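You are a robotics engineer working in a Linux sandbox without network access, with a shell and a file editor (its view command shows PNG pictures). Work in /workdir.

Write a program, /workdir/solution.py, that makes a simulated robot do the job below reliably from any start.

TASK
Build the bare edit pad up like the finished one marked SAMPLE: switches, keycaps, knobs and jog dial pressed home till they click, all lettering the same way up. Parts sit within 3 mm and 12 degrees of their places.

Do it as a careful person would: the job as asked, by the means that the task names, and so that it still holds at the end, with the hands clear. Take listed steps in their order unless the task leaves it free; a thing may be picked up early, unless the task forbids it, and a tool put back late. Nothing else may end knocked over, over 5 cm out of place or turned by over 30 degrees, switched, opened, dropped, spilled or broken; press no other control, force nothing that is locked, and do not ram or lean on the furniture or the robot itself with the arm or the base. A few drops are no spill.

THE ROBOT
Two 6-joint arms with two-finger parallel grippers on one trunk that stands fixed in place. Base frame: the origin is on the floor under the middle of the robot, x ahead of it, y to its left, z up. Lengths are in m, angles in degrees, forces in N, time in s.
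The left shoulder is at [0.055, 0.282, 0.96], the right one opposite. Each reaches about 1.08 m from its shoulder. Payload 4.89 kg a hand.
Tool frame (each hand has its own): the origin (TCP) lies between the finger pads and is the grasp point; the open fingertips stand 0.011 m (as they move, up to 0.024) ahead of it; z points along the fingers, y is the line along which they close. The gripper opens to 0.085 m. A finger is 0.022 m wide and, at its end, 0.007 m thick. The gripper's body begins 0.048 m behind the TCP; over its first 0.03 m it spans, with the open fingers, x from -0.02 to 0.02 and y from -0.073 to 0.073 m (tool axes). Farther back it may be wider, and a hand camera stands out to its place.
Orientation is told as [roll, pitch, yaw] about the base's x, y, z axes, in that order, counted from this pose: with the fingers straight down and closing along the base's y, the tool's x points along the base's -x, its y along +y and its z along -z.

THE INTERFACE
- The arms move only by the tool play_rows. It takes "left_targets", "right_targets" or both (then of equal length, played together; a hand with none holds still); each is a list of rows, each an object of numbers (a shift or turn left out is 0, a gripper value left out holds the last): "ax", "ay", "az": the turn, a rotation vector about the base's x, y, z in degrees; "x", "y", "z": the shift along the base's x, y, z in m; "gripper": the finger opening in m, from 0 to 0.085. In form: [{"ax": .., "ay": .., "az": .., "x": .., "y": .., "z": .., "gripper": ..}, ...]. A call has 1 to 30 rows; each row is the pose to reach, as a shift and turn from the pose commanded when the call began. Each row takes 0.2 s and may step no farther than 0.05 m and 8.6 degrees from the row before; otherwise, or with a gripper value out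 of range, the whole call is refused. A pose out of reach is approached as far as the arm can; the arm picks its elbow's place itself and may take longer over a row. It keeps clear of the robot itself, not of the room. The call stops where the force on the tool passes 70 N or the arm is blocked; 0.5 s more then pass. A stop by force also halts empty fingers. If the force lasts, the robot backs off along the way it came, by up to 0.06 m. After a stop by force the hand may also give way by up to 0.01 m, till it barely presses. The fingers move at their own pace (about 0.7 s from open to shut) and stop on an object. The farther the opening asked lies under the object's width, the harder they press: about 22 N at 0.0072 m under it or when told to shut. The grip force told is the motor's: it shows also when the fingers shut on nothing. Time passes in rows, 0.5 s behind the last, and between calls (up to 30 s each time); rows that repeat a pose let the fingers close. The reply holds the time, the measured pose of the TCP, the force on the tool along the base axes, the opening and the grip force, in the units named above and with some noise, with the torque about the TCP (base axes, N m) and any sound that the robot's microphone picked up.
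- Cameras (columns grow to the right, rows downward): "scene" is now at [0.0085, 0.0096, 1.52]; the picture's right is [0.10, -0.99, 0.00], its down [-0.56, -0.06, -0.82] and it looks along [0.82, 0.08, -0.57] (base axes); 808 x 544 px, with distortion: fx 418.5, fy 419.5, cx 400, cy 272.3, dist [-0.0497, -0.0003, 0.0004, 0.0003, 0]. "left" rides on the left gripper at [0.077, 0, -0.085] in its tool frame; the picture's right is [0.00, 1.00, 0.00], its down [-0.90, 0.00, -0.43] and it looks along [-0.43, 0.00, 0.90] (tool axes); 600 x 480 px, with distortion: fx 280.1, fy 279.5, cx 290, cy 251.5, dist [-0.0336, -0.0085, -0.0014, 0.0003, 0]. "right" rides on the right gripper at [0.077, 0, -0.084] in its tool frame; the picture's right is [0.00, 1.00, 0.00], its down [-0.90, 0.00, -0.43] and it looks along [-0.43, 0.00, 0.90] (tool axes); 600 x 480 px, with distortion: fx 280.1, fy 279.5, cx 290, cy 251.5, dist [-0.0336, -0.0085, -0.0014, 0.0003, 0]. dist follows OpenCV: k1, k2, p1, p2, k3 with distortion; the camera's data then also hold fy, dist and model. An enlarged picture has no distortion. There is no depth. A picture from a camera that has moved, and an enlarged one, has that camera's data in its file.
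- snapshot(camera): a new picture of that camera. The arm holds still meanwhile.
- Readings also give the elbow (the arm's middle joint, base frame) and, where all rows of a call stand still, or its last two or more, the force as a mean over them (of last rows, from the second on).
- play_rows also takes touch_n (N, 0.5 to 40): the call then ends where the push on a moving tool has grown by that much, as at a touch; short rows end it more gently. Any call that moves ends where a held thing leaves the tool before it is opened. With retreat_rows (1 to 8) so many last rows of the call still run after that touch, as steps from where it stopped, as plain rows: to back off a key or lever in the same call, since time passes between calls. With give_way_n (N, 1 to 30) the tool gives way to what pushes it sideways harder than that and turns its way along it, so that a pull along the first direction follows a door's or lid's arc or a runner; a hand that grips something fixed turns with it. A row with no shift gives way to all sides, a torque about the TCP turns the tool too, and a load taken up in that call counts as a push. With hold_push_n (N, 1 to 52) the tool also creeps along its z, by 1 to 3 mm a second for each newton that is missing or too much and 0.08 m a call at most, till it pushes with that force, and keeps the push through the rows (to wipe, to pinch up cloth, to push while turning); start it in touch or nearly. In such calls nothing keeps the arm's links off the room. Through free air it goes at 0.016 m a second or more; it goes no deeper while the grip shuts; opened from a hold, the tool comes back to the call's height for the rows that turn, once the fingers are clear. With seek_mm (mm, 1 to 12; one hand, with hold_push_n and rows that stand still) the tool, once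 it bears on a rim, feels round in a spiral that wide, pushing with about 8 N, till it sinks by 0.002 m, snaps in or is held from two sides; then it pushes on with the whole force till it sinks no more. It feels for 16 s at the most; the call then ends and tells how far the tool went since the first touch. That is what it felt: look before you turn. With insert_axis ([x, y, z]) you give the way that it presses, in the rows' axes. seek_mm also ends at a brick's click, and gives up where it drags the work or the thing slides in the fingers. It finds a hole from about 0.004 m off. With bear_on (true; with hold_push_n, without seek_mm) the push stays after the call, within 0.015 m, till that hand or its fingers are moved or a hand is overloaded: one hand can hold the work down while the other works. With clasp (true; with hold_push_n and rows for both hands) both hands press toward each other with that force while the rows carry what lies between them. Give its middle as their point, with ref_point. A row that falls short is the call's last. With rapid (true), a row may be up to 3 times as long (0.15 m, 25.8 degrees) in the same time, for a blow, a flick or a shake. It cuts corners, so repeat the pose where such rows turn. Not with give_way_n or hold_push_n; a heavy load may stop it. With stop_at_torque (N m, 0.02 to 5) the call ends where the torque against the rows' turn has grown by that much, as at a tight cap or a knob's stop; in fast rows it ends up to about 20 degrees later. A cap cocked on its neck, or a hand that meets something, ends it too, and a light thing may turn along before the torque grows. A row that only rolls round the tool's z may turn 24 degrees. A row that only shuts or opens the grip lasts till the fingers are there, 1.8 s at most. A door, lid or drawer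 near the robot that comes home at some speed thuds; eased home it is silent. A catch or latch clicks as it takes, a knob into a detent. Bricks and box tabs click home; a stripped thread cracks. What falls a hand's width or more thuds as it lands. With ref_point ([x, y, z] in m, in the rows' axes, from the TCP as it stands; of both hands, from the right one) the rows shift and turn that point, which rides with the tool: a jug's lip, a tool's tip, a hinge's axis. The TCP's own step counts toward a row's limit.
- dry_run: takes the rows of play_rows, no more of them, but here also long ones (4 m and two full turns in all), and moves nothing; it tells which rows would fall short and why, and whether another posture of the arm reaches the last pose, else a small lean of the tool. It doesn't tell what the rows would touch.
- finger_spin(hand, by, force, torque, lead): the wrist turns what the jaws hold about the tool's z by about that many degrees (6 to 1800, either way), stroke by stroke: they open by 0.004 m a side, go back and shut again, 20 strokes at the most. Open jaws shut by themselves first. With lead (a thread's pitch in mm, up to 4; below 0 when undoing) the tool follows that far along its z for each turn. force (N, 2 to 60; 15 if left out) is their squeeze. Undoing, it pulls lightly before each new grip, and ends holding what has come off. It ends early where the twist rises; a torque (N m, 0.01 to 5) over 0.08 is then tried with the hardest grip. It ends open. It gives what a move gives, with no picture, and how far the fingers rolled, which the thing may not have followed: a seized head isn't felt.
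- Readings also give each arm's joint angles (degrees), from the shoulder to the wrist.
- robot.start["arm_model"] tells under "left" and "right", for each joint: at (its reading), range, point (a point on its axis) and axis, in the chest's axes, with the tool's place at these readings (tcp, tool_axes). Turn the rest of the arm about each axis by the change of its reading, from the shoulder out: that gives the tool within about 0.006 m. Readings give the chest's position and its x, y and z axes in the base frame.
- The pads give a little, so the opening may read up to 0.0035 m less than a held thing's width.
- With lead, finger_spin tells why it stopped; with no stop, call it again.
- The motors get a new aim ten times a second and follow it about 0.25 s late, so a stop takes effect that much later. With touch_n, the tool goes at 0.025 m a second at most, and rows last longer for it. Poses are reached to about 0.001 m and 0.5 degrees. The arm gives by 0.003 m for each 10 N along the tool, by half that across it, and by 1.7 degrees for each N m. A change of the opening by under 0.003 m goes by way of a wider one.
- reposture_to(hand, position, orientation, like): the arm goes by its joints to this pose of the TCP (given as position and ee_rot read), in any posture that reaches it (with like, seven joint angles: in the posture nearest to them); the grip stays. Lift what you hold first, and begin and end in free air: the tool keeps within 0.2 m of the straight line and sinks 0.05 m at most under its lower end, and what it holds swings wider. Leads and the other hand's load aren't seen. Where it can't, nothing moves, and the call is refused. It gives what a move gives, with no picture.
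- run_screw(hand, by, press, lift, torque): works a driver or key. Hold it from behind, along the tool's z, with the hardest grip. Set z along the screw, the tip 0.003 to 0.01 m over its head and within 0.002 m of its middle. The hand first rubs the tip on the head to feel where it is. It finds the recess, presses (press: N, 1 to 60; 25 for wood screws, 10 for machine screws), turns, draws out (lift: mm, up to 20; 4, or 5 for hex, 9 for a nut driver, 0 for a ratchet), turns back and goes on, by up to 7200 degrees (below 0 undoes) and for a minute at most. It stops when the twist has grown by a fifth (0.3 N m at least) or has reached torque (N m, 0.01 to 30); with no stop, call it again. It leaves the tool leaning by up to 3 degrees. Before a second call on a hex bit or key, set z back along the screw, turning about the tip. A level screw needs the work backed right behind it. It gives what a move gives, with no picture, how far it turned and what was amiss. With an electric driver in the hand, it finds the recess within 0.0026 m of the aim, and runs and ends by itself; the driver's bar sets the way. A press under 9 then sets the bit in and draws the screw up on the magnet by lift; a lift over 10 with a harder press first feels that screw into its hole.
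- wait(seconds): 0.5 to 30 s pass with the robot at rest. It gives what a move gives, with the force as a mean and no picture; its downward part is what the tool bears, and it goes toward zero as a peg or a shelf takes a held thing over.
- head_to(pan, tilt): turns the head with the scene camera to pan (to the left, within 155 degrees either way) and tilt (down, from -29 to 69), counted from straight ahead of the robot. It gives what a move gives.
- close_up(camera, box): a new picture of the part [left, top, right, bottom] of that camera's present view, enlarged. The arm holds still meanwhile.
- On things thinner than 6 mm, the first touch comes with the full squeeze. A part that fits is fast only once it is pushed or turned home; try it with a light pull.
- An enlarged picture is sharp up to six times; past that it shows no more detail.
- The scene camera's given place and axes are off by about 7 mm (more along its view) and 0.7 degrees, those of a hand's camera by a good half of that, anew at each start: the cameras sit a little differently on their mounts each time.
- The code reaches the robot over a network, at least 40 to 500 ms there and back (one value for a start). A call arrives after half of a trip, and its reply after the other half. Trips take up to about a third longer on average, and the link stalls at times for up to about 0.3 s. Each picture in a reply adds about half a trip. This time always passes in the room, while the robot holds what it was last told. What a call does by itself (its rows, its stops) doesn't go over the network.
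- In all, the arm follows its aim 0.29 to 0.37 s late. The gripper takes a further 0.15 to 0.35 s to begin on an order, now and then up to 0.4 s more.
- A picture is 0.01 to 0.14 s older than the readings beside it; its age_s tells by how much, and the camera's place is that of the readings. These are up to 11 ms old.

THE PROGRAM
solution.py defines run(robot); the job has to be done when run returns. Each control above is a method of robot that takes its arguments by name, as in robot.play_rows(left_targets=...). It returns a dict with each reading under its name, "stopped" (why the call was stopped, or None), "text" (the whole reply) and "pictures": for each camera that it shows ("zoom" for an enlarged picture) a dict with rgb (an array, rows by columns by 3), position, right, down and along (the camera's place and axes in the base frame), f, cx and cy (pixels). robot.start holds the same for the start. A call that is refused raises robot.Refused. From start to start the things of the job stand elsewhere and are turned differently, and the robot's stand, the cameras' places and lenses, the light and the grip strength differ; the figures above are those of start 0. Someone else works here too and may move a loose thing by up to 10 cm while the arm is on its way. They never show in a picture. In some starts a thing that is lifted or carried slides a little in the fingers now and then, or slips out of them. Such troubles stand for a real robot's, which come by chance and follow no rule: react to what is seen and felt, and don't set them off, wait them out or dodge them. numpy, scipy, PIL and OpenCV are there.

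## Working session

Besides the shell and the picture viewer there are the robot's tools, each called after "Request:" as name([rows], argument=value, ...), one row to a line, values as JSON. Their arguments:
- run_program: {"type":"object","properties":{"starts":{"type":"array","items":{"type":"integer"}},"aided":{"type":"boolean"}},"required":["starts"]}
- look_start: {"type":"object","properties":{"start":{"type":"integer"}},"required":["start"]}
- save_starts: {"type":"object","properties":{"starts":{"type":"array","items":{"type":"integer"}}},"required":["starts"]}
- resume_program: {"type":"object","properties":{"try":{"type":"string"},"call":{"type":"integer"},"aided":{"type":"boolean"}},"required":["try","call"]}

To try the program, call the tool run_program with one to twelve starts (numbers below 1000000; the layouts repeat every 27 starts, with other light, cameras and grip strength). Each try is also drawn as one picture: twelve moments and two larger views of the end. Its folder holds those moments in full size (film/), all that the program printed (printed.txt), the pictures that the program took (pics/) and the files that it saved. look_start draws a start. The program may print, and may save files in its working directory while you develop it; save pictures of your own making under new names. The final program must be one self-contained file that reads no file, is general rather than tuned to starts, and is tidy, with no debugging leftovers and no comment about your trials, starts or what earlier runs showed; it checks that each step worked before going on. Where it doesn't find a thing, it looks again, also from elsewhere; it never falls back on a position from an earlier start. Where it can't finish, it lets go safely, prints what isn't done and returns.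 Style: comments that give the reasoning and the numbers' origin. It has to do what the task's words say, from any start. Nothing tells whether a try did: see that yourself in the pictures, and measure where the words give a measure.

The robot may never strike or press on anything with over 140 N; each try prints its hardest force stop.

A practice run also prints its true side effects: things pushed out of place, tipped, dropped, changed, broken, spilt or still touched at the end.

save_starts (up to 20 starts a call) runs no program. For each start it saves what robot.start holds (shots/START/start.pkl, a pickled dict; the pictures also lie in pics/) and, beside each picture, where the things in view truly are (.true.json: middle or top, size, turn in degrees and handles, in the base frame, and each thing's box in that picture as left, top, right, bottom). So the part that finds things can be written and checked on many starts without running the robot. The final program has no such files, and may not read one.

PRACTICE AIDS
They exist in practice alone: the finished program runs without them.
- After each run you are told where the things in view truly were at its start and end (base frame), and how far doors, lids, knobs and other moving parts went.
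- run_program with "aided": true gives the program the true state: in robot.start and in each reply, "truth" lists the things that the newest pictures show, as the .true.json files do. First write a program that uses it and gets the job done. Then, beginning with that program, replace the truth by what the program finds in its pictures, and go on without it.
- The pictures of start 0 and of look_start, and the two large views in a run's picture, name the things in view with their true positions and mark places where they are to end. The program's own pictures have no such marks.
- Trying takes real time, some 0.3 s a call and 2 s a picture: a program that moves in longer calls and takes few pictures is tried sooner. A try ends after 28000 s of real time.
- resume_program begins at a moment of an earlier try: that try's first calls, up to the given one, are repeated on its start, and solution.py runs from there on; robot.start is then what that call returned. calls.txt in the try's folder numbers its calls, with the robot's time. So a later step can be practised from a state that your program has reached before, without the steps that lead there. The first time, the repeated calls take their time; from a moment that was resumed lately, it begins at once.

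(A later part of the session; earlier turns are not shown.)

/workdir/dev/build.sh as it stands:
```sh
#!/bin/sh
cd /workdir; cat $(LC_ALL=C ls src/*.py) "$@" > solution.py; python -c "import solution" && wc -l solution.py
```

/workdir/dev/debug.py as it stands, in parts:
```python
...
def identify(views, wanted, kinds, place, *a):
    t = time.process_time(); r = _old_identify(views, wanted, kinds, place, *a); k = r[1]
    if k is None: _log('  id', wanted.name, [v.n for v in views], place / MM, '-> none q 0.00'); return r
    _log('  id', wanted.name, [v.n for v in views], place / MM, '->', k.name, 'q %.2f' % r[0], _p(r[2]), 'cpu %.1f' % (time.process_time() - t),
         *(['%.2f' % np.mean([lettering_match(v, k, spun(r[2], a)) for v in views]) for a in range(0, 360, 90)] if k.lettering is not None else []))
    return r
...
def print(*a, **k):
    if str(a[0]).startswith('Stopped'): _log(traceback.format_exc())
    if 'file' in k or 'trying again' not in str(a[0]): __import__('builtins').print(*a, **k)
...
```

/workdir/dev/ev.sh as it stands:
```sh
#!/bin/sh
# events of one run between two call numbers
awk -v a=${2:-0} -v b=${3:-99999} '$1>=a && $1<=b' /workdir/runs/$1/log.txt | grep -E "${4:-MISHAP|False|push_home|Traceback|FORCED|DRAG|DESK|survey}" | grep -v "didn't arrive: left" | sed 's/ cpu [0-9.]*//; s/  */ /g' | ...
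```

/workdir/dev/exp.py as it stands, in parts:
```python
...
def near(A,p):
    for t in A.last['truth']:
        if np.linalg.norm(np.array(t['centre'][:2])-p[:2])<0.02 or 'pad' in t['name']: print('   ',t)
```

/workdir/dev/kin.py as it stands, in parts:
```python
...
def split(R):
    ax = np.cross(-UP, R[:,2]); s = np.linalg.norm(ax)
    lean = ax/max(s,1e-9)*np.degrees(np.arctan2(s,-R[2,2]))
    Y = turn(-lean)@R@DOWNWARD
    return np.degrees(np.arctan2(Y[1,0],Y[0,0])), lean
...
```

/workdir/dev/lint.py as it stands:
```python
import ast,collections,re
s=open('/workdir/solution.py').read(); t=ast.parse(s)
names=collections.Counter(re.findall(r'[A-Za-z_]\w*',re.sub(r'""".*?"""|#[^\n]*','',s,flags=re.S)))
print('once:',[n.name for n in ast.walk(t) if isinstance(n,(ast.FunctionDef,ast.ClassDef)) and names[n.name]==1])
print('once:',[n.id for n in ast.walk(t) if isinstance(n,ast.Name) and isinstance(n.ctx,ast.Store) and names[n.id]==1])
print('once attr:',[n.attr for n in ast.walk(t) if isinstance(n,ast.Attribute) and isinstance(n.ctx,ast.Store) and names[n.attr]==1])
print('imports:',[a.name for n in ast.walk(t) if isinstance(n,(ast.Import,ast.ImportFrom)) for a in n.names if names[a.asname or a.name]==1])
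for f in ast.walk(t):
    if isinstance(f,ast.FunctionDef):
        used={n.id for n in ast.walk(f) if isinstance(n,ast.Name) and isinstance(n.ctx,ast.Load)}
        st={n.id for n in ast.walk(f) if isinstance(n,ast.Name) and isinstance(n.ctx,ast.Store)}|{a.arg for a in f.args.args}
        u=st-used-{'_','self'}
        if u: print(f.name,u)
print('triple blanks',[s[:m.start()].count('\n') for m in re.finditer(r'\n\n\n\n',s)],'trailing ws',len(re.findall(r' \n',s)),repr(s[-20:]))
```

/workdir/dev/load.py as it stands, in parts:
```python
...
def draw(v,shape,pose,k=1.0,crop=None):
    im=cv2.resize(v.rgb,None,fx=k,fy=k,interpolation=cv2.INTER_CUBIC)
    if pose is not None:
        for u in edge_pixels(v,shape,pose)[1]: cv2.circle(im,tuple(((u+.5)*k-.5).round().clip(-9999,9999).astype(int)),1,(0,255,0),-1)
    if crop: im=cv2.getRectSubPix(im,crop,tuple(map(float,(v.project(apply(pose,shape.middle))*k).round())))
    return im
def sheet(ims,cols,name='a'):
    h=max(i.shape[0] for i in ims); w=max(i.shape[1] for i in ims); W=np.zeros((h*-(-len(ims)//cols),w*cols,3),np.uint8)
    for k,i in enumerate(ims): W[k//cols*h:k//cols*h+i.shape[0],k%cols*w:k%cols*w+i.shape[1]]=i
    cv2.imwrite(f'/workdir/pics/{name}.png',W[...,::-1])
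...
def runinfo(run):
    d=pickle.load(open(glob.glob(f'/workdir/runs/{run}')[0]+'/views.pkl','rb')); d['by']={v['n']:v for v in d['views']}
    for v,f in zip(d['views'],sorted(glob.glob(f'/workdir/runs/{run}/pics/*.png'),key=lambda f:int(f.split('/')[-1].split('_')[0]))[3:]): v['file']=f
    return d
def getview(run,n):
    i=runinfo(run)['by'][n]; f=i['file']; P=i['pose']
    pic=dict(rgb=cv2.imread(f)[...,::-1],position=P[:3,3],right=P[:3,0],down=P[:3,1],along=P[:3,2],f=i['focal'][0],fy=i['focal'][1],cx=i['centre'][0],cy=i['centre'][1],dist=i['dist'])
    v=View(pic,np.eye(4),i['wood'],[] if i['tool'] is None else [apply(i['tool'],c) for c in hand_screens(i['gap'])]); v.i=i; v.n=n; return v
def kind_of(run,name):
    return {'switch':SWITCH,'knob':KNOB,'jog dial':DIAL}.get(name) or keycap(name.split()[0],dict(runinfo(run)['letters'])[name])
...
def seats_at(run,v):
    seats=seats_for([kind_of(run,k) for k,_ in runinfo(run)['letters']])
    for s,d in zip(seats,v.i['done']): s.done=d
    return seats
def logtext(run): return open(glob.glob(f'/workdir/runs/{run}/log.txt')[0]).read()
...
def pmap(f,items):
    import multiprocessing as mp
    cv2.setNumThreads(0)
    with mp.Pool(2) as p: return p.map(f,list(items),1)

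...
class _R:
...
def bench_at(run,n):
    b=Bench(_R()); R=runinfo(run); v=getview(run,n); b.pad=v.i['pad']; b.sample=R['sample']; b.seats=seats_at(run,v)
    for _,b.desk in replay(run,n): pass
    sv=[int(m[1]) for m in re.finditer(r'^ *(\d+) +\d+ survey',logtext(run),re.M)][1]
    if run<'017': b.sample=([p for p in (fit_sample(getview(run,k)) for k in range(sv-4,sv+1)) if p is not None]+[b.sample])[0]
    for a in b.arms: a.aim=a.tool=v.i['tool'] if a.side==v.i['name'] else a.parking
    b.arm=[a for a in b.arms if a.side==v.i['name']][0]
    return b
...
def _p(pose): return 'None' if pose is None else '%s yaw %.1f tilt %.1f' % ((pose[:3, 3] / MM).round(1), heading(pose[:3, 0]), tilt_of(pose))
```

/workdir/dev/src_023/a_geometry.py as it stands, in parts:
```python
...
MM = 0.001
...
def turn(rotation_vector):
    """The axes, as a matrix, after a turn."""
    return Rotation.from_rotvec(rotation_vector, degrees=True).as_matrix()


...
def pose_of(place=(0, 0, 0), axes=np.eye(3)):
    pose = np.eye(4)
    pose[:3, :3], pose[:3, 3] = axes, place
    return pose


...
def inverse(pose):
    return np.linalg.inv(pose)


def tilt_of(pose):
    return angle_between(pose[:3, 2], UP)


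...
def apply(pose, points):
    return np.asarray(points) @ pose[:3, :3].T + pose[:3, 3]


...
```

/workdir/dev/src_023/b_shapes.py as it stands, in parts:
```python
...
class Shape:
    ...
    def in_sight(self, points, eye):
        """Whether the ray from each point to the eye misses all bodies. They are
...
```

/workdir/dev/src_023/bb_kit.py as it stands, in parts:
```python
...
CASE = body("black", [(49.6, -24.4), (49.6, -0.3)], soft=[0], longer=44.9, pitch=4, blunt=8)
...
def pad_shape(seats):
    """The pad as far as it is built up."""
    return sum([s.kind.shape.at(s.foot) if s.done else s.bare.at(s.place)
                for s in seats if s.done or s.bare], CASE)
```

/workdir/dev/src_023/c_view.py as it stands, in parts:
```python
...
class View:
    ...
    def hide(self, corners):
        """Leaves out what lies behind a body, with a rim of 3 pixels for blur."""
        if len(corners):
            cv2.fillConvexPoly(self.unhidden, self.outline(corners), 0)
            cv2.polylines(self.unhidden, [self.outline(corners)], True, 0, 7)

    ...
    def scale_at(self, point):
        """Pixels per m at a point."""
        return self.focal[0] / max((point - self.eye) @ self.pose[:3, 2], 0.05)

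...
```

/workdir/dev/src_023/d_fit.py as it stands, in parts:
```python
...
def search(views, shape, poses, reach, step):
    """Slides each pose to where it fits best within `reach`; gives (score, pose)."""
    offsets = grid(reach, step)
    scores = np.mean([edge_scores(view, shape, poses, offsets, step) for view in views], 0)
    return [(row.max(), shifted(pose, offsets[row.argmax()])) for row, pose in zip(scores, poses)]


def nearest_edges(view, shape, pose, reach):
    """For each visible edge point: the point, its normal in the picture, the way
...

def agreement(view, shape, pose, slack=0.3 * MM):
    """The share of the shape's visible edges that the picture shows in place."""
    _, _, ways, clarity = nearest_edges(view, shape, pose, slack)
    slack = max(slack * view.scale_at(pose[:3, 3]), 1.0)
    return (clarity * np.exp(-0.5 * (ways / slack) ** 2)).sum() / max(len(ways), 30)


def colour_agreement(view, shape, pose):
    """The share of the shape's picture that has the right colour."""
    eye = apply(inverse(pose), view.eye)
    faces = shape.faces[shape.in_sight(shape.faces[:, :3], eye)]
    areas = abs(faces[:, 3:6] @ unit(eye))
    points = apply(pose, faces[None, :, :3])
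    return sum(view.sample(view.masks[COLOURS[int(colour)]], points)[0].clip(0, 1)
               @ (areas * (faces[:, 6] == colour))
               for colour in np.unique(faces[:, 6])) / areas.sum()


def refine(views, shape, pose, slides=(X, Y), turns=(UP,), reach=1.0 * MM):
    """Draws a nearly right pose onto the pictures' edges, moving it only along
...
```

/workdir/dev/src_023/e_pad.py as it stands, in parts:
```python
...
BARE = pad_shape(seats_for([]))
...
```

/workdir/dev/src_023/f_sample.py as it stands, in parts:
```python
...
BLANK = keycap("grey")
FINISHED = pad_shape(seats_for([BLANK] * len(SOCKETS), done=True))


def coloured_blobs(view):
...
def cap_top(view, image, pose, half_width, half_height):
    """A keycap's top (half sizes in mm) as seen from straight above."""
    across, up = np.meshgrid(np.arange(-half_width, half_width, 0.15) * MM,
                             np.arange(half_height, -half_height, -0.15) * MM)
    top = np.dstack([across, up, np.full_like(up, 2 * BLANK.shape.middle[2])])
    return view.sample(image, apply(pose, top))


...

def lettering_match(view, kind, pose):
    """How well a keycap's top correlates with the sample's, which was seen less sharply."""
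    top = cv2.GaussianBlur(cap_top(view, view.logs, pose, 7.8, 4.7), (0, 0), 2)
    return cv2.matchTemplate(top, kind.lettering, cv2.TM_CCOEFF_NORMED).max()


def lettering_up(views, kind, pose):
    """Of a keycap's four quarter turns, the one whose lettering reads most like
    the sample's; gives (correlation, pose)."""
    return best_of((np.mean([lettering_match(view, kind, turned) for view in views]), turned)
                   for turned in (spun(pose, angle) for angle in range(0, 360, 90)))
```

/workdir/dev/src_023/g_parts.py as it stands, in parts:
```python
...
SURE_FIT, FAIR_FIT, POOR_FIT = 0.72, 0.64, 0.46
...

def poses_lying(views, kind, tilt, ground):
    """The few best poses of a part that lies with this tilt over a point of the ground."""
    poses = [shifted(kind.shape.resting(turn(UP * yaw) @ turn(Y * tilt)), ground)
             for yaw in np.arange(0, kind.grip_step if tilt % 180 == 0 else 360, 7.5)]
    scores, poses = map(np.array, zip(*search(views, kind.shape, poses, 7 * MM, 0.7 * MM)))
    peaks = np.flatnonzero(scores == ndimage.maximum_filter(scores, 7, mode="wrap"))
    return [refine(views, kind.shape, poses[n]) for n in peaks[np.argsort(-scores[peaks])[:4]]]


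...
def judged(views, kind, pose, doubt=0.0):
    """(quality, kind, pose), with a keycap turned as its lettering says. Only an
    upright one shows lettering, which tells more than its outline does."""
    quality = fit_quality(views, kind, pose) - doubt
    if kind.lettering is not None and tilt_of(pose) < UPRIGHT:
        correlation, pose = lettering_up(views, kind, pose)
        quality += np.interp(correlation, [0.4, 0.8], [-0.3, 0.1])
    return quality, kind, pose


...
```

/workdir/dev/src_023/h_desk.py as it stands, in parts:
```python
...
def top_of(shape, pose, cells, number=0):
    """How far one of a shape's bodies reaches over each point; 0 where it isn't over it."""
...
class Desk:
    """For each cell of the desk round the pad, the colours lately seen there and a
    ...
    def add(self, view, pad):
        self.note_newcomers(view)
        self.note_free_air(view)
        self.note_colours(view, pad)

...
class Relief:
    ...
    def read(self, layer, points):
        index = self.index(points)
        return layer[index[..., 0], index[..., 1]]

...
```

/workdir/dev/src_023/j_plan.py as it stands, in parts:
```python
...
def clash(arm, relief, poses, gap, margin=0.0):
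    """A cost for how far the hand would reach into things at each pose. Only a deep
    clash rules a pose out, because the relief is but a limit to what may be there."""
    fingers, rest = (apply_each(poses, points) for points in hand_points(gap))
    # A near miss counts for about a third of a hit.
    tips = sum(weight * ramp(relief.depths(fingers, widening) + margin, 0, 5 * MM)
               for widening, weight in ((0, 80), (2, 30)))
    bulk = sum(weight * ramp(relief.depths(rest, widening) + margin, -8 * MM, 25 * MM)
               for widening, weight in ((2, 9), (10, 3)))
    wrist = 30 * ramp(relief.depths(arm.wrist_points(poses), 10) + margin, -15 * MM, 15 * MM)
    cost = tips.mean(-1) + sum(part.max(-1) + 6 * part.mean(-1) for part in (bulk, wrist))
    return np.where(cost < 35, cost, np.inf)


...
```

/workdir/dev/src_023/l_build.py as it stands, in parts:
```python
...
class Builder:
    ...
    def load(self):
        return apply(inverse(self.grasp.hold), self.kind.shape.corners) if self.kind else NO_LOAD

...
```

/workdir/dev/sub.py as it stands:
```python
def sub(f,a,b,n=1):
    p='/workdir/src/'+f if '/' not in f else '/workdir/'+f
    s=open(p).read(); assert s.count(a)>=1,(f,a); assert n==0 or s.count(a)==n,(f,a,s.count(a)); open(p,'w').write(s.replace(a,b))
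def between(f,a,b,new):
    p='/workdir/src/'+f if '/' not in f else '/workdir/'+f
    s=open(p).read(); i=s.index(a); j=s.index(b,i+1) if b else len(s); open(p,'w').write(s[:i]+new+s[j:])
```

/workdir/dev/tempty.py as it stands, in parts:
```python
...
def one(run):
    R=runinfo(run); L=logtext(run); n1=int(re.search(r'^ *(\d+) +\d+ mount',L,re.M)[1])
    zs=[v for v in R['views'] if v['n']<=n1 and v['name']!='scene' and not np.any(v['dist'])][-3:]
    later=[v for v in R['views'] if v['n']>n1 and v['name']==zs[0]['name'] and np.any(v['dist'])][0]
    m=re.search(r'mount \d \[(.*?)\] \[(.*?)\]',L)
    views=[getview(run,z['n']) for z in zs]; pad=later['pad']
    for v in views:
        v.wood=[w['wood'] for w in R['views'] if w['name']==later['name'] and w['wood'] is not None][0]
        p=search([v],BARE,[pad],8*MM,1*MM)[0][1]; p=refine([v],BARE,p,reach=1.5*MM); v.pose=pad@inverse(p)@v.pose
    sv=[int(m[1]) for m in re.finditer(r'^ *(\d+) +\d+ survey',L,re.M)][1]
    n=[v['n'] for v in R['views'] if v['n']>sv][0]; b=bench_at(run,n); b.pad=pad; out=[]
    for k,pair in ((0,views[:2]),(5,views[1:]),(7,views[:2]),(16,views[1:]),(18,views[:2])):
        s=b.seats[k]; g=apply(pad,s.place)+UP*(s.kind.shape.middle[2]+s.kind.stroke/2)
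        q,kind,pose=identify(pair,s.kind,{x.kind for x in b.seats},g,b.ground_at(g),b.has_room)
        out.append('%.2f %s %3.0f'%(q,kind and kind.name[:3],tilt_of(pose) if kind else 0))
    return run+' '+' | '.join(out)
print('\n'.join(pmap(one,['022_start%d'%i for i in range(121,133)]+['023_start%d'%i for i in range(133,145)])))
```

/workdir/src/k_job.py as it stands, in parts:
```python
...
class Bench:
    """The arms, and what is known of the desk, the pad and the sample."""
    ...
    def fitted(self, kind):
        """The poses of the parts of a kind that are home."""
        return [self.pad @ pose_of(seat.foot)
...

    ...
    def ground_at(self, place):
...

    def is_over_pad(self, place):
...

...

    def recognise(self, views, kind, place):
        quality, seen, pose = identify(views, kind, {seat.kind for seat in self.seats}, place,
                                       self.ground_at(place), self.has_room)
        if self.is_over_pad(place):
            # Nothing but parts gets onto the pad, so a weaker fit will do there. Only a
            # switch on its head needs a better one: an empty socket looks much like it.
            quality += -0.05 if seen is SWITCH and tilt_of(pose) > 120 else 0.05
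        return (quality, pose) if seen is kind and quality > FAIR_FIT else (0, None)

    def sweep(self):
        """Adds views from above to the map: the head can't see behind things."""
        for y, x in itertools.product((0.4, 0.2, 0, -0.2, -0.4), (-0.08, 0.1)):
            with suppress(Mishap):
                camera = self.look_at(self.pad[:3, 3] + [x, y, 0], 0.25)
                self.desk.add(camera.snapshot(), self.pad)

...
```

View /workdir/pics/a.png

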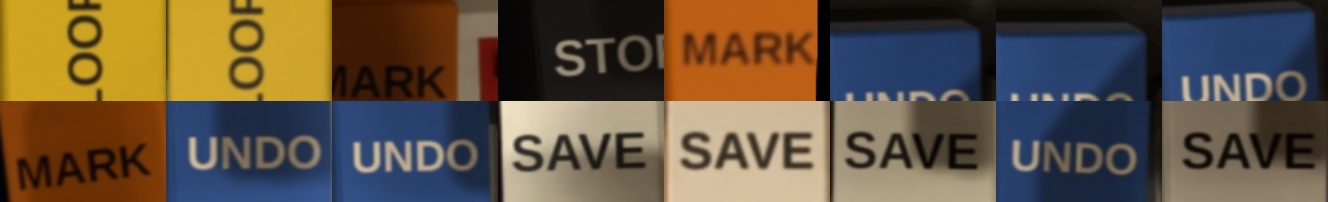

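```bash
cd /workdir && cat > /tmp/t5.py <<'EOF'
exec(open('/workdir/dev/sub.py').read())
between('f_sample.py','def lettering_match','def lettering_up','''def strokes(top):
    """A keycap's top without what is coarser than a letter: shading, shadows, and the
    word's outline, which would be the same after a half turn."""
    return top - cv2.GaussianBlur(top, (0, 0), 0.75 / TOP_PIXEL)


def lettering_match(view, kind, pose):
    """How well a keycap's top correlates with the sample's. That was seen from afar, with
    a blur of about 0.4 mm."""
    top = cv2.GaussianBlur(cap_top(view, view.logs, pose, 7.8, 4.7), (0, 0), 0.4 / TOP_PIXEL)
    return cv2.matchTemplate(strokes(top), strokes(kind.lettering), cv2.TM_CCOEFF_NORMED).max()


''')
sub('f_sample.py','''np.arange(-half_width, half_width, 0.15) * MM,
                             np.arange(half_height, -half_height, -0.15) * MM)''','''np.arange(-half_width, half_width, TOP_PIXEL) * MM,
                             np.arange(half_height, -half_height, -TOP_PIXEL) * MM)''')
sub('f_sample.py','''done=True))
''','''done=True))
TOP_PIXEL = 0.15  # mm; a third of the width of a letter's stroke
''')
sub('g_parts.py','''        quality += np.interp(correlation, [0.4, 0.8], [-0.3, 0.1])
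''','''        # The same word correlates by about 0.9, another word by about 0.25.
        quality += np.interp(correlation, [0.35, 0.75], [-0.3, 0.1])
''')
EOF
python /tmp/t5.py; cat > /tmp/v.py <<'EOF'
import glob,re,numpy as np
rows=[]
for f in sorted(glob.glob('/workdir/runs/02[23]*/log.txt')):
    L=open(f).read().splitlines()
    for i,l in enumerate(L):
        m=re.search(r'grasp .* clash ([\d.]+)',l)
        if m:
            nxt=next((x for x in L[i+1:] if re.search('picked|MISHAP| id |nothing',x)),'')
            idl=next(x for x in L[i::-1] if ' id ' in x)
            rows.append((float(m[1]),'DRAG' in l,'way down' in nxt or "close on" in nxt,f.split('/')[3][-3:],l.split()[0],re.search(r'-> .*?\]',idl)[0],nxt[11:45]))
for a,b in ((0,.5),(.5,2),(2,4),(4,7),(7,12),(12,99)):
    r=[x for x in rows if a<=x[0]<b]; print(a,b,len(r),sum(x[2] for x in r))
for x in sorted(rows):
    if x[2] or x[0]>7 or x[1]: print(*x)
EOF
python /tmp/v.py
```

```text
0 0.5 547 2
0.5 2 20 1
2 4 14 1
4 7 2 1
7 12 0 0
12 99 3 3
0.0 False True 121 262 -> switch q 0.86 [856.8 355.6 780.5] MISHAP the fingers didn't close on
0.0 False True 124 522 -> white keycap q 0.67 [867.3 188.1 818.6] MISHAP the fingers didn't close on
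0.0 True False 126 664 -> green keycap q 0.95 [ 886.  -327.8  779.6]   id green keycap [682, 686] [ 858
0.0 True False 127 62 -> switch q 0.90 [991.1 -55.4 779.8]   id switch [73, 77] [963.6 -41.9 
0.0 True False 128 579 -> black keycap q 0.92 [ 851.2 -250.5  780. ]   id black keycap [592, 596] [ 811
0.0 True False 133 504 -> white keycap q 0.96 [872.6 -55.9 779.5]   id white keycap [519, 523] [848.
0.0 True False 137 307 -> switch q 0.81 [763.1 120.8 787.8]   id switch [320, 324] [731.5 105.
0.0 True False 141 320 -> switch q 0.88 [695.3 260.7 779.9]   id switch [332, 336] [678.8 234.
0.0 True False 141 558 -> green keycap q 0.95 [871.3  -9.6 779.9]   id green keycap [569, 573] [823.
0.2 True False 126 644 -> green keycap q 1.00 [ 934.3 -327.6  779.6]   id green keycap [660, 664] [ 886
0.3 True False 136 303 -> switch q 0.90 [873.9 169.9 779.8]   id switch [315, 319] [879.9 181.
1.3 False True 141 305 -> switch q 0.83 [695.1 260.6 779.9] MISHAP the hand was stopped on its
2.9 False True 136 1094 -> switch q 0.79 [789.4  98.2 813.3] MISHAP the hand was stopped on its
3.3 True False 133 387 -> orange keycap q 1.01 [ 933.5 -355.   779.5]   id orange keycap [403, 407] [ 90
3.4 True False 127 571 -> white keycap q 0.98 [996.1 -99.6 779.8]   id white keycap [584, 589] [970.
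4.0 False True 136 286 -> switch q 0.89 [874.2 170.  779.8] MISHAP the hand was stopped on its
15.2 False True 133 361 -> orange keycap q 1.00 [ 933.4 -355.   779.5] MISHAP the hand was stopped on its
16.8 False True 133 372 -> orange keycap q 1.00 [ 933.3 -354.8  779.5] MISHAP the hand was stopped on its
17.0 False True 126 627 -> green keycap q 0.99 [ 934.5 -327.7  779.6] MISHAP the hand was stopped on its
```

```bash
cd /workdir && export OMP_NUM_THREADS=1; dev/ev.sh 022_start124 500 560 'id |grasp|MISHAP|set down|nothing|held' 170; cat > /tmp/v.py <<'EOF'
exec(open('/workdir/dev/load.py').read())
run='022_start124'; m=re.search(r'id white keycap \[(\d+), (\d+)\] \[(.*?)\] -> white keycap q 0.67',logtext(run)); a,c=int(m[1]),int(m[2])
b=bench_at(run,c); k=b.seats[11].kind; vs=[getview(run,a),getview(run,c)]; g=np.array(m[3].split(),float)*MM
q,kind,pose=identify(vs,k,{x.kind for x in b.seats},g,b.ground_at(g),b.has_room); print(q,_p(pose))
sheet([draw(v,k.shape,pose,1.5,(400,400)) for v in vs],2)
EOF
python /tmp/v.py
```

```text
 508 788 MISHAP it has slid in the fingers
 508 788 held white keycap 508 0.54 0.54 [0. 0. 0.] gap 17.4
 513 796 set down [759.3 205.9 785.4]
 521 804 id white keycap [517, 521] [886.3 201.7 806.4] -> white keycap q 0.49 [874. 209.9 804.2] yaw 88.0 tilt 91.3 0.14 0.11 0.12 0.02
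 521 804 id white keycap [517, 521] [865.3 194.2 811. ] -> white keycap q 0.67 [867.3 188.1 818.6] yaw -109.5 tilt 102.3 0.00 0.22 0.07 0.26
 522 804 grasp white keycap left cost 7.3 DESK tilt 32 slant 50 lean 52 tip [-0.2 0. 0.3] stretch 0.712 roll 80 clash 0.0
 535 834 MISHAP the fingers didn't close on its sides
 544 843 id white keycap [540, 544] [885.1 198.1 806.4] -> white keycap q 0.41 [877.5 190.2 805.8] yaw -174.6 tilt 85.5 0.28 -0.02 0.29 0.07
 544 843 id white keycap [540, 544] [867.1 193.6 811. ] -> white keycap q 0.43 [878.2 198.2 815.1] yaw -156.1 tilt 180.0 0.18 0.10 0.11 0.07
 544 843 nothing white keycap [867.1 193.6 817.4]
 552 862 id white keycap [548, 552] [760.5 206.1 785.4] -> white keycap q 0.96 [761.9 205.8 779.7] yaw -90.0 tilt 0.0 0.93 0.09 0.85 0.11
 552 862 grasp white keycap left cost 0.0 seat slant 0 lean 0 tip [-0. 0. 1.5] stretch 0.628 roll -84 clash 0.0
0.6695259492582087 [867.3 188.  818.6] yaw -109.7 tilt 102.3
```

View /workdir/pics/a.png

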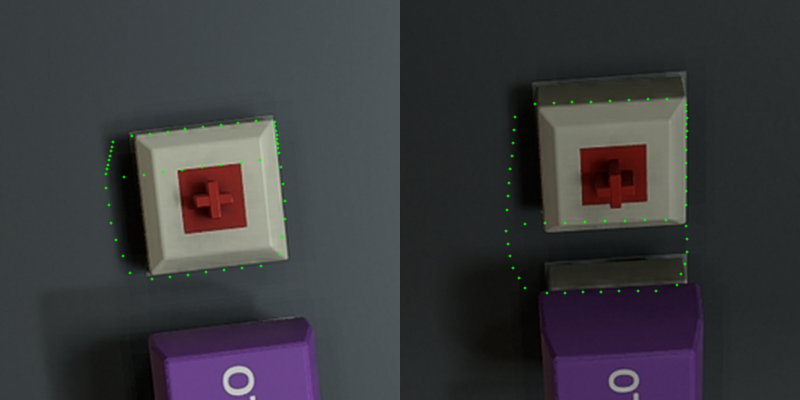

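```bash
cd /workdir && export OMP_NUM_THREADS=1; cat > dev/tthru.py <<'EOF'
exec(open('/workdir/dev/load.py').read())
def one(run):
    out=[]; L=logtext(run); seen=set()
    for m in re.finditer(r'id (.*?) \[(\d+), (\d+)\] \[(.*?)\] -> \1 q ([\d.]+) \[(.*?)\] yaw (\S+) tilt (\S+)',L):
        p=np.array(m[6].split(),float)*MM; n=int(m[3]); i=runinfo(run)['by'][n]
        key=(m[1],*(p/.008).round())
        if float(m[5])<.56 or top_of(CASE,i['pad'],np.r_[p[:2],.78])<=0 or key in seen: continue
        seen.add(key); vs=[getview(run,int(m[2])),getview(run,n)]
        b=Bench(_R()); b.pad=i['pad']; b.sample=runinfo(run)['sample']; b.seats=seats_at(run,vs[1]); b.desk=Desk(b.pad,b.sample)
        k=[s.kind for s in b.seats if s.kind.name==m[1]][0]; g=np.array(m[4].split(),float)*MM
        for v in vs:
            for home in b.fitted(k): v.hide(apply(home,k.shape.corners))
        q,kind,pose=identify(vs,k,{x.kind for x in b.seats},g,b.ground_at(g),b.has_room)
        if kind is k: out.append((run,int(m[2]),n,k.name,q,pose))
    return out
runs=[os.path.basename(d) for d in sorted(glob.glob('runs/0[12]*')) if d>='runs/017' and os.path.exists(d+'/views.pkl') and '021' not in d]
D=sum(pmap(one,runs),[]); pickle.dump(D,open('/tmp/onpad.pkl','wb')); print(len(D))
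EOF
time python dev/tthru.py; cat > /tmp/w.py <<'EOF'
exec(open('/workdir/dev/load.py').read())
D=pickle.load(open('/tmp/onpad.pkl','rb')); rows=[]
def thru(view,shape,pose,known,pad):
    pad=refine([view],known,pad,turns=())
    hidden=~shape.in_sight(apply(inverse(pose)@pad,known.edges[:,:3]),apply(inverse(pose),view.eye))
    part=replace(known,edges=known.edges[hidden])
    n=len(nearest_edges(view,part,pad,.3*MM)[2])
    return agreement(view,part,pad)*max(n,30),n
for run,a,c,name,q,pose in D:
    vs=[getview(run,a),getview(run,c)]; k=kind_of(run,name); known=pad_shape(seats_at(run,vs[1]))
    t=np.array([thru(v,k.shape,pose,known,vs[1].i['pad']) for v in vs]).sum(0)
    im=draw(vs[1],k.shape,pose,.035*1000*4.5/(.035*vs[1].scale_at(pose[:3,3])),(170,170)); cv2.putText(im,'%s %d q%.2f'%(run[1:3]+run[-3:],c,q),(2,12),0,.42,(0,255,255),1); cv2.putText(im,'%.1f/%d %s'%(*t,name[:6]),(2,165),0,.45,(0,255,255),1)
    rows.append((-t[0]/(t[1]+3),im))
rows.sort(key=lambda r:r[0]); sheet([r[1] for r in rows[:40]],10)
EOF
python /tmp/w.py
```

```text
80
real	3m25.508s
user	6m35.553s
sys	0m2.060s
```

View /workdir/pics/a.png

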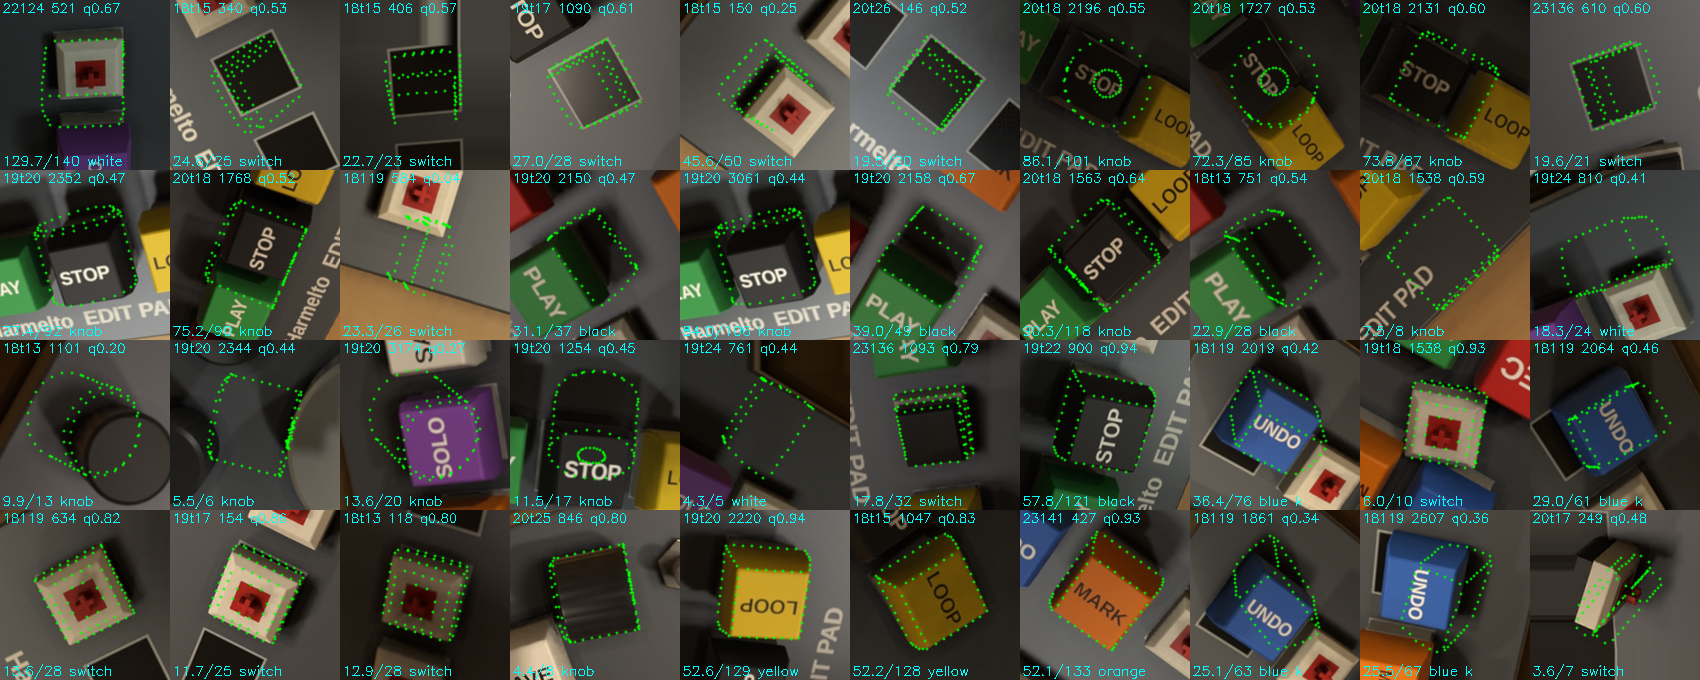

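```bash
cd /workdir && export OMP_NUM_THREADS=1; cat > /tmp/t6.py <<'EOF'
exec(open('/workdir/dev/sub.py').read())
between('d_fit.py','def agreement(','def colour_agreement','''def agreement(view, shape, pose, slack=0.3 * MM, fewest=30):
    """The share of the shape's visible edges that the picture shows in place. A few edge
    points may fit by chance, so it is never taken of less than the `fewest`."""
    _, _, ways, clarity = nearest_edges(view, shape, pose, slack)
    slack = max(slack * view.scale_at(pose[:3, 3]), 1.0)
    return (clarity * np.exp(-0.5 * (ways / slack) ** 2)).sum() / max(len(ways), fewest)


''')
sub('g_parts.py','''def poses_lying(''','''def showing_through(view, shape, pose, known, known_pose):
    """Of a known shape's edges that a part at `pose` would hide, the share that shows all
    the same. Behind a real part, up to half of them seem to, where its own edges run near."""
    known_pose = refine([view], known, known_pose, turns=())
    points = apply(inverse(pose) @ known_pose, known.edges[:, :3])
    hidden = ~shape.in_sight(points, apply(inverse(pose), view.eye))
    return agreement(view, replace(known, edges=known.edges[hidden]), known_pose, fewest=8)


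def poses_lying(''')
between('k_job.py','    def recognise(self','    def sweep','''    def recognise(self, views, kind, place):
        quality, seen, pose = identify(views, kind, {seat.kind for seat in self.seats}, place,
                                       self.ground_at(place), self.has_room)
        if seen is kind and self.is_over_pad(place):
            # Nothing but parts gets onto the pad, so a weaker fit will do there; unless it
            # rests on the pad's own edges: an empty socket looks like a switch on its head.
            share = np.mean([showing_through(view, kind.shape, pose, pad_shape(self.seats),
                                             self.pad) for view in views])
            quality += np.interp(share, [0.55, 0.8], [0.05, -0.2])
        return (quality, pose) if seen is kind and quality > FAIR_FIT else (0, None)

''')
sub('j_plan.py','''    return np.where(cost < 35, cost, np.inf)''','''    return np.where(cost < 35, cost + cost ** 2 / 20, np.inf)''')
sub('j_plan.py','''    """A cost for how far the hand would reach into things at each pose. Only a deep
    clash rules a pose out, because the relief is but a limit to what may be there."""''','''    """A cost for how far the hand would reach into things at each pose. It starts gently, and
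    only a deep clash rules a pose out, because the relief is but a limit to what may be there."""''')
sub('dev/tempty.py',"out.append('%.2f %s %3.0f'%(q,kind and kind.name[:3],tilt_of(pose) if kind else 0))","out.append('%.2f %.2f'%(q,np.mean([showing_through(v,kind.shape,pose,BARE,pad) for v in pair])))")
sub('dev/tempty.py',",(5,views[1:]),(7,views[:2]),(16,views[1:]),(18,views[:2]))",",(7,views[:2]))")
sub('dev/tempty.py',"return run+' '+","return ")
sub('dev/tempty.py',"print('\\n'.join","print(' | '.join")
EOF
python /tmp/t6.py; python dev/tempty.py
```

```text
0.66 0.75 | 0.50 0.42 | 0.68 0.74 | 0.60 0.42 | 0.69 0.80 | 0.62 0.72 | 0.65 0.56 | 0.64 0.36 | 0.62 0.71 | 0.58 0.70 | 0.63 0.83 | 0.59 0.58 | 0.59 0.81 | 0.60 0.85 | 0.67 0.43 | 0.52 0.32 | 0.63 0.75 | 0.62 0.72 | 0.59 0.50 | 0.54 0.28 | 0.65 0.52 | 0.60 0.59 | 0.64 0.70 | 0.53 0.73 | 0.53 0.46 | 0.52 0.42 | 0.69 0.81 | 0.59 0.77 | 0.71 0.73 | 0.60 0.79 | 0.63 0.54 | 0.62 0.39 | 0.59 0.59 | 0.61 0.78 | 0.68 0.67 | 0.65 0.55 | 0.51 0.69 | 0.40 0.70 | 0.65 0.89 | 0.67 0.87 | 0.67 0.83 | 0.64 0.82 | 0.67 0.82 | 0.62 0.84 | 0.60 0.74 | 0.55 0.64 | 0.64 0.84 | 0.60 0.95
```

```bash
cd /workdir && export OMP_NUM_THREADS=1; python - <<'EOF'
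exec(open('/workdir/dev/sub.py').read())
sub('dev/tempty.py',"p=search([v],BARE,[pad],8*MM,1*MM)[0][1]; p=refine([v],BARE,p,reach=1.5*MM); v.pose=pad@inverse(p)@v.pose","v.pose=v.pose@pose_of(np.array(m[1].split(),float)*MM,turn(np.array(m[2].split(),float)))")
EOF
python dev/tempty.py
```

```text
0.68 0.98 | 0.47 0.97 | 0.66 0.99 | 0.58 0.99 | 0.64 0.87 | 0.63 0.75 | 0.64 0.95 | 0.58 0.98 | 0.66 0.91 | 0.59 0.97 | 0.68 0.98 | 0.59 0.95 | 0.48 0.93 | 0.59 0.92 | 0.64 0.97 | 0.57 0.96 | 0.63 0.93 | 0.59 0.84 | 0.64 0.94 | 0.60 0.88 | 0.69 0.94 | 0.59 0.82 | 0.63 0.97 | 0.55 0.92 | 0.55 0.92 | 0.36 0.94 | 0.67 0.99 | 0.58 0.97 | 0.68 0.98 | 0.59 0.97 | 0.66 0.96 | 0.62 0.96 | 0.60 0.99 | 0.60 0.99 | 0.64 0.96 | 0.61 0.98 | 0.43 0.93 | 0.52 0.95 | 0.60 0.89 | 0.67 0.90 | 0.65 0.99 | 0.60 0.94 | 0.68 0.97 | 0.62 0.94 | 0.59 0.95 | 0.53 0.99 | 0.67 0.96 | 0.59 0.99
```

```bash
cd /workdir && dev/ev.sh 023_start140 440 470 '.' 170; grep "home orange" runs/023_start140/log.txt; for d in runs/02[23]*; do echo -n "$(grep -c 'snap' $d/log.txt) "; done; echo; dev/ev.sh 023_start136 1250 1270 '.' 170
```

```text
 441 570 picked orange keycap gap 17.7
 444 575 pad 444 True 0.61 moved [-0.3 0.1 0. ] 0.07
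 448 581 settle [ 0.5 1.9 -0.1] -> [-0.6 -0.1 -0.3] 3 rot [ 0. -0.1 0. ]
 450 582 held orange keycap 450 0.56 0.56 [0. 0. 0.] gap 17.7
 450 582 pad 450 True 0.79 moved [0. 0.1 0. ] 0.08
 452 585 settle [-0.7 -0.4 0. ] -> [-0.5 0.3 0.2] 1 rot [ 0. -0.1 -0.1]
 453 602 press orange keycap False end [-2.1 -2. 1.2] 
 461 611 pad 461 False 0.29 moved [0. 0. 0.] 0.00
 461 611 pad 461 True 0.58 moved [-1.7 -2. 0. ] 0.65
 464 624 settle [ 0.1 0.5 -3.8] -> [ 0.1 -0.5 0.5] 2 rot [-0.4 -0. -0.4]
 465 627 ! play_rows stopped in row 8 (left hand): the force on the tool changed by as much ['heard: snap']
 466 628 push_home orange keycap True
 466 628 home orange keycap True 457 q 0.93 [-0.7 -0.5 0. ] yaw 3.5 tilt 0.0
 466 628 SEAT 9 orange keycap True
 466   628   push_home orange keycap True
 466   628   home orange keycap True 457 q 0.93 [-0.7 -0.5  0. ] yaw 3.5 tilt 0.0
 820  1066   home orange keycap True 820 q 1.00 [-0.3  0.6  0. ] yaw 3.1 tilt 0.0
19 19 19 19 19 19 19 19 19 19 19 19 19 19 19 19 19 19 19 19 19 19 19 19 
1251 1813 home yellow keycap True 1251 q 0.96 [0. 0.4 0. ] yaw 0.4 tilt 0.0
1258 1821 pad 1258 True 0.84 moved [ 0. -0.4 0. ] 0.01
1262 1828 settle [ 2.1 -1.4 -0. ] -> [-0.1 0.7 0.2] 3 rot [0.1 0.1 0.1]
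1263 1831 ! play_rows stopped in row 12 (left hand): the force on the tool changed by as muc []
1264 1832 push_home knob True
1264 1832 home knob True 1254 q 0.62 [ 0.1 -0.1 0. ] yaw -5.2 tilt 0.0
1267 1836 home knob True 1267 q 0.67 [ 0.2 -0.4 0. ] yaw -5.2 tilt 0.0
1270 1839 home jog dial True 1270 q 0.85 [ 0. -0.4 0. ] yaw -3.7 tilt 0.0
```

```bash
cd /workdir && dev/build.sh && python dev/lint.py && awk 'length>100 {print FILENAME": "FNR": "length}' src/*.py; dev/build.sh dev/debug.py && cp -r src dev/src_024
```

```text
2262 solution.py
once: ['run', '__add__']
once: []
once attr: []
imports: []
triple blanks [] trailing ws 0 ' pad is built up.")\n'
2364 solution.py
```

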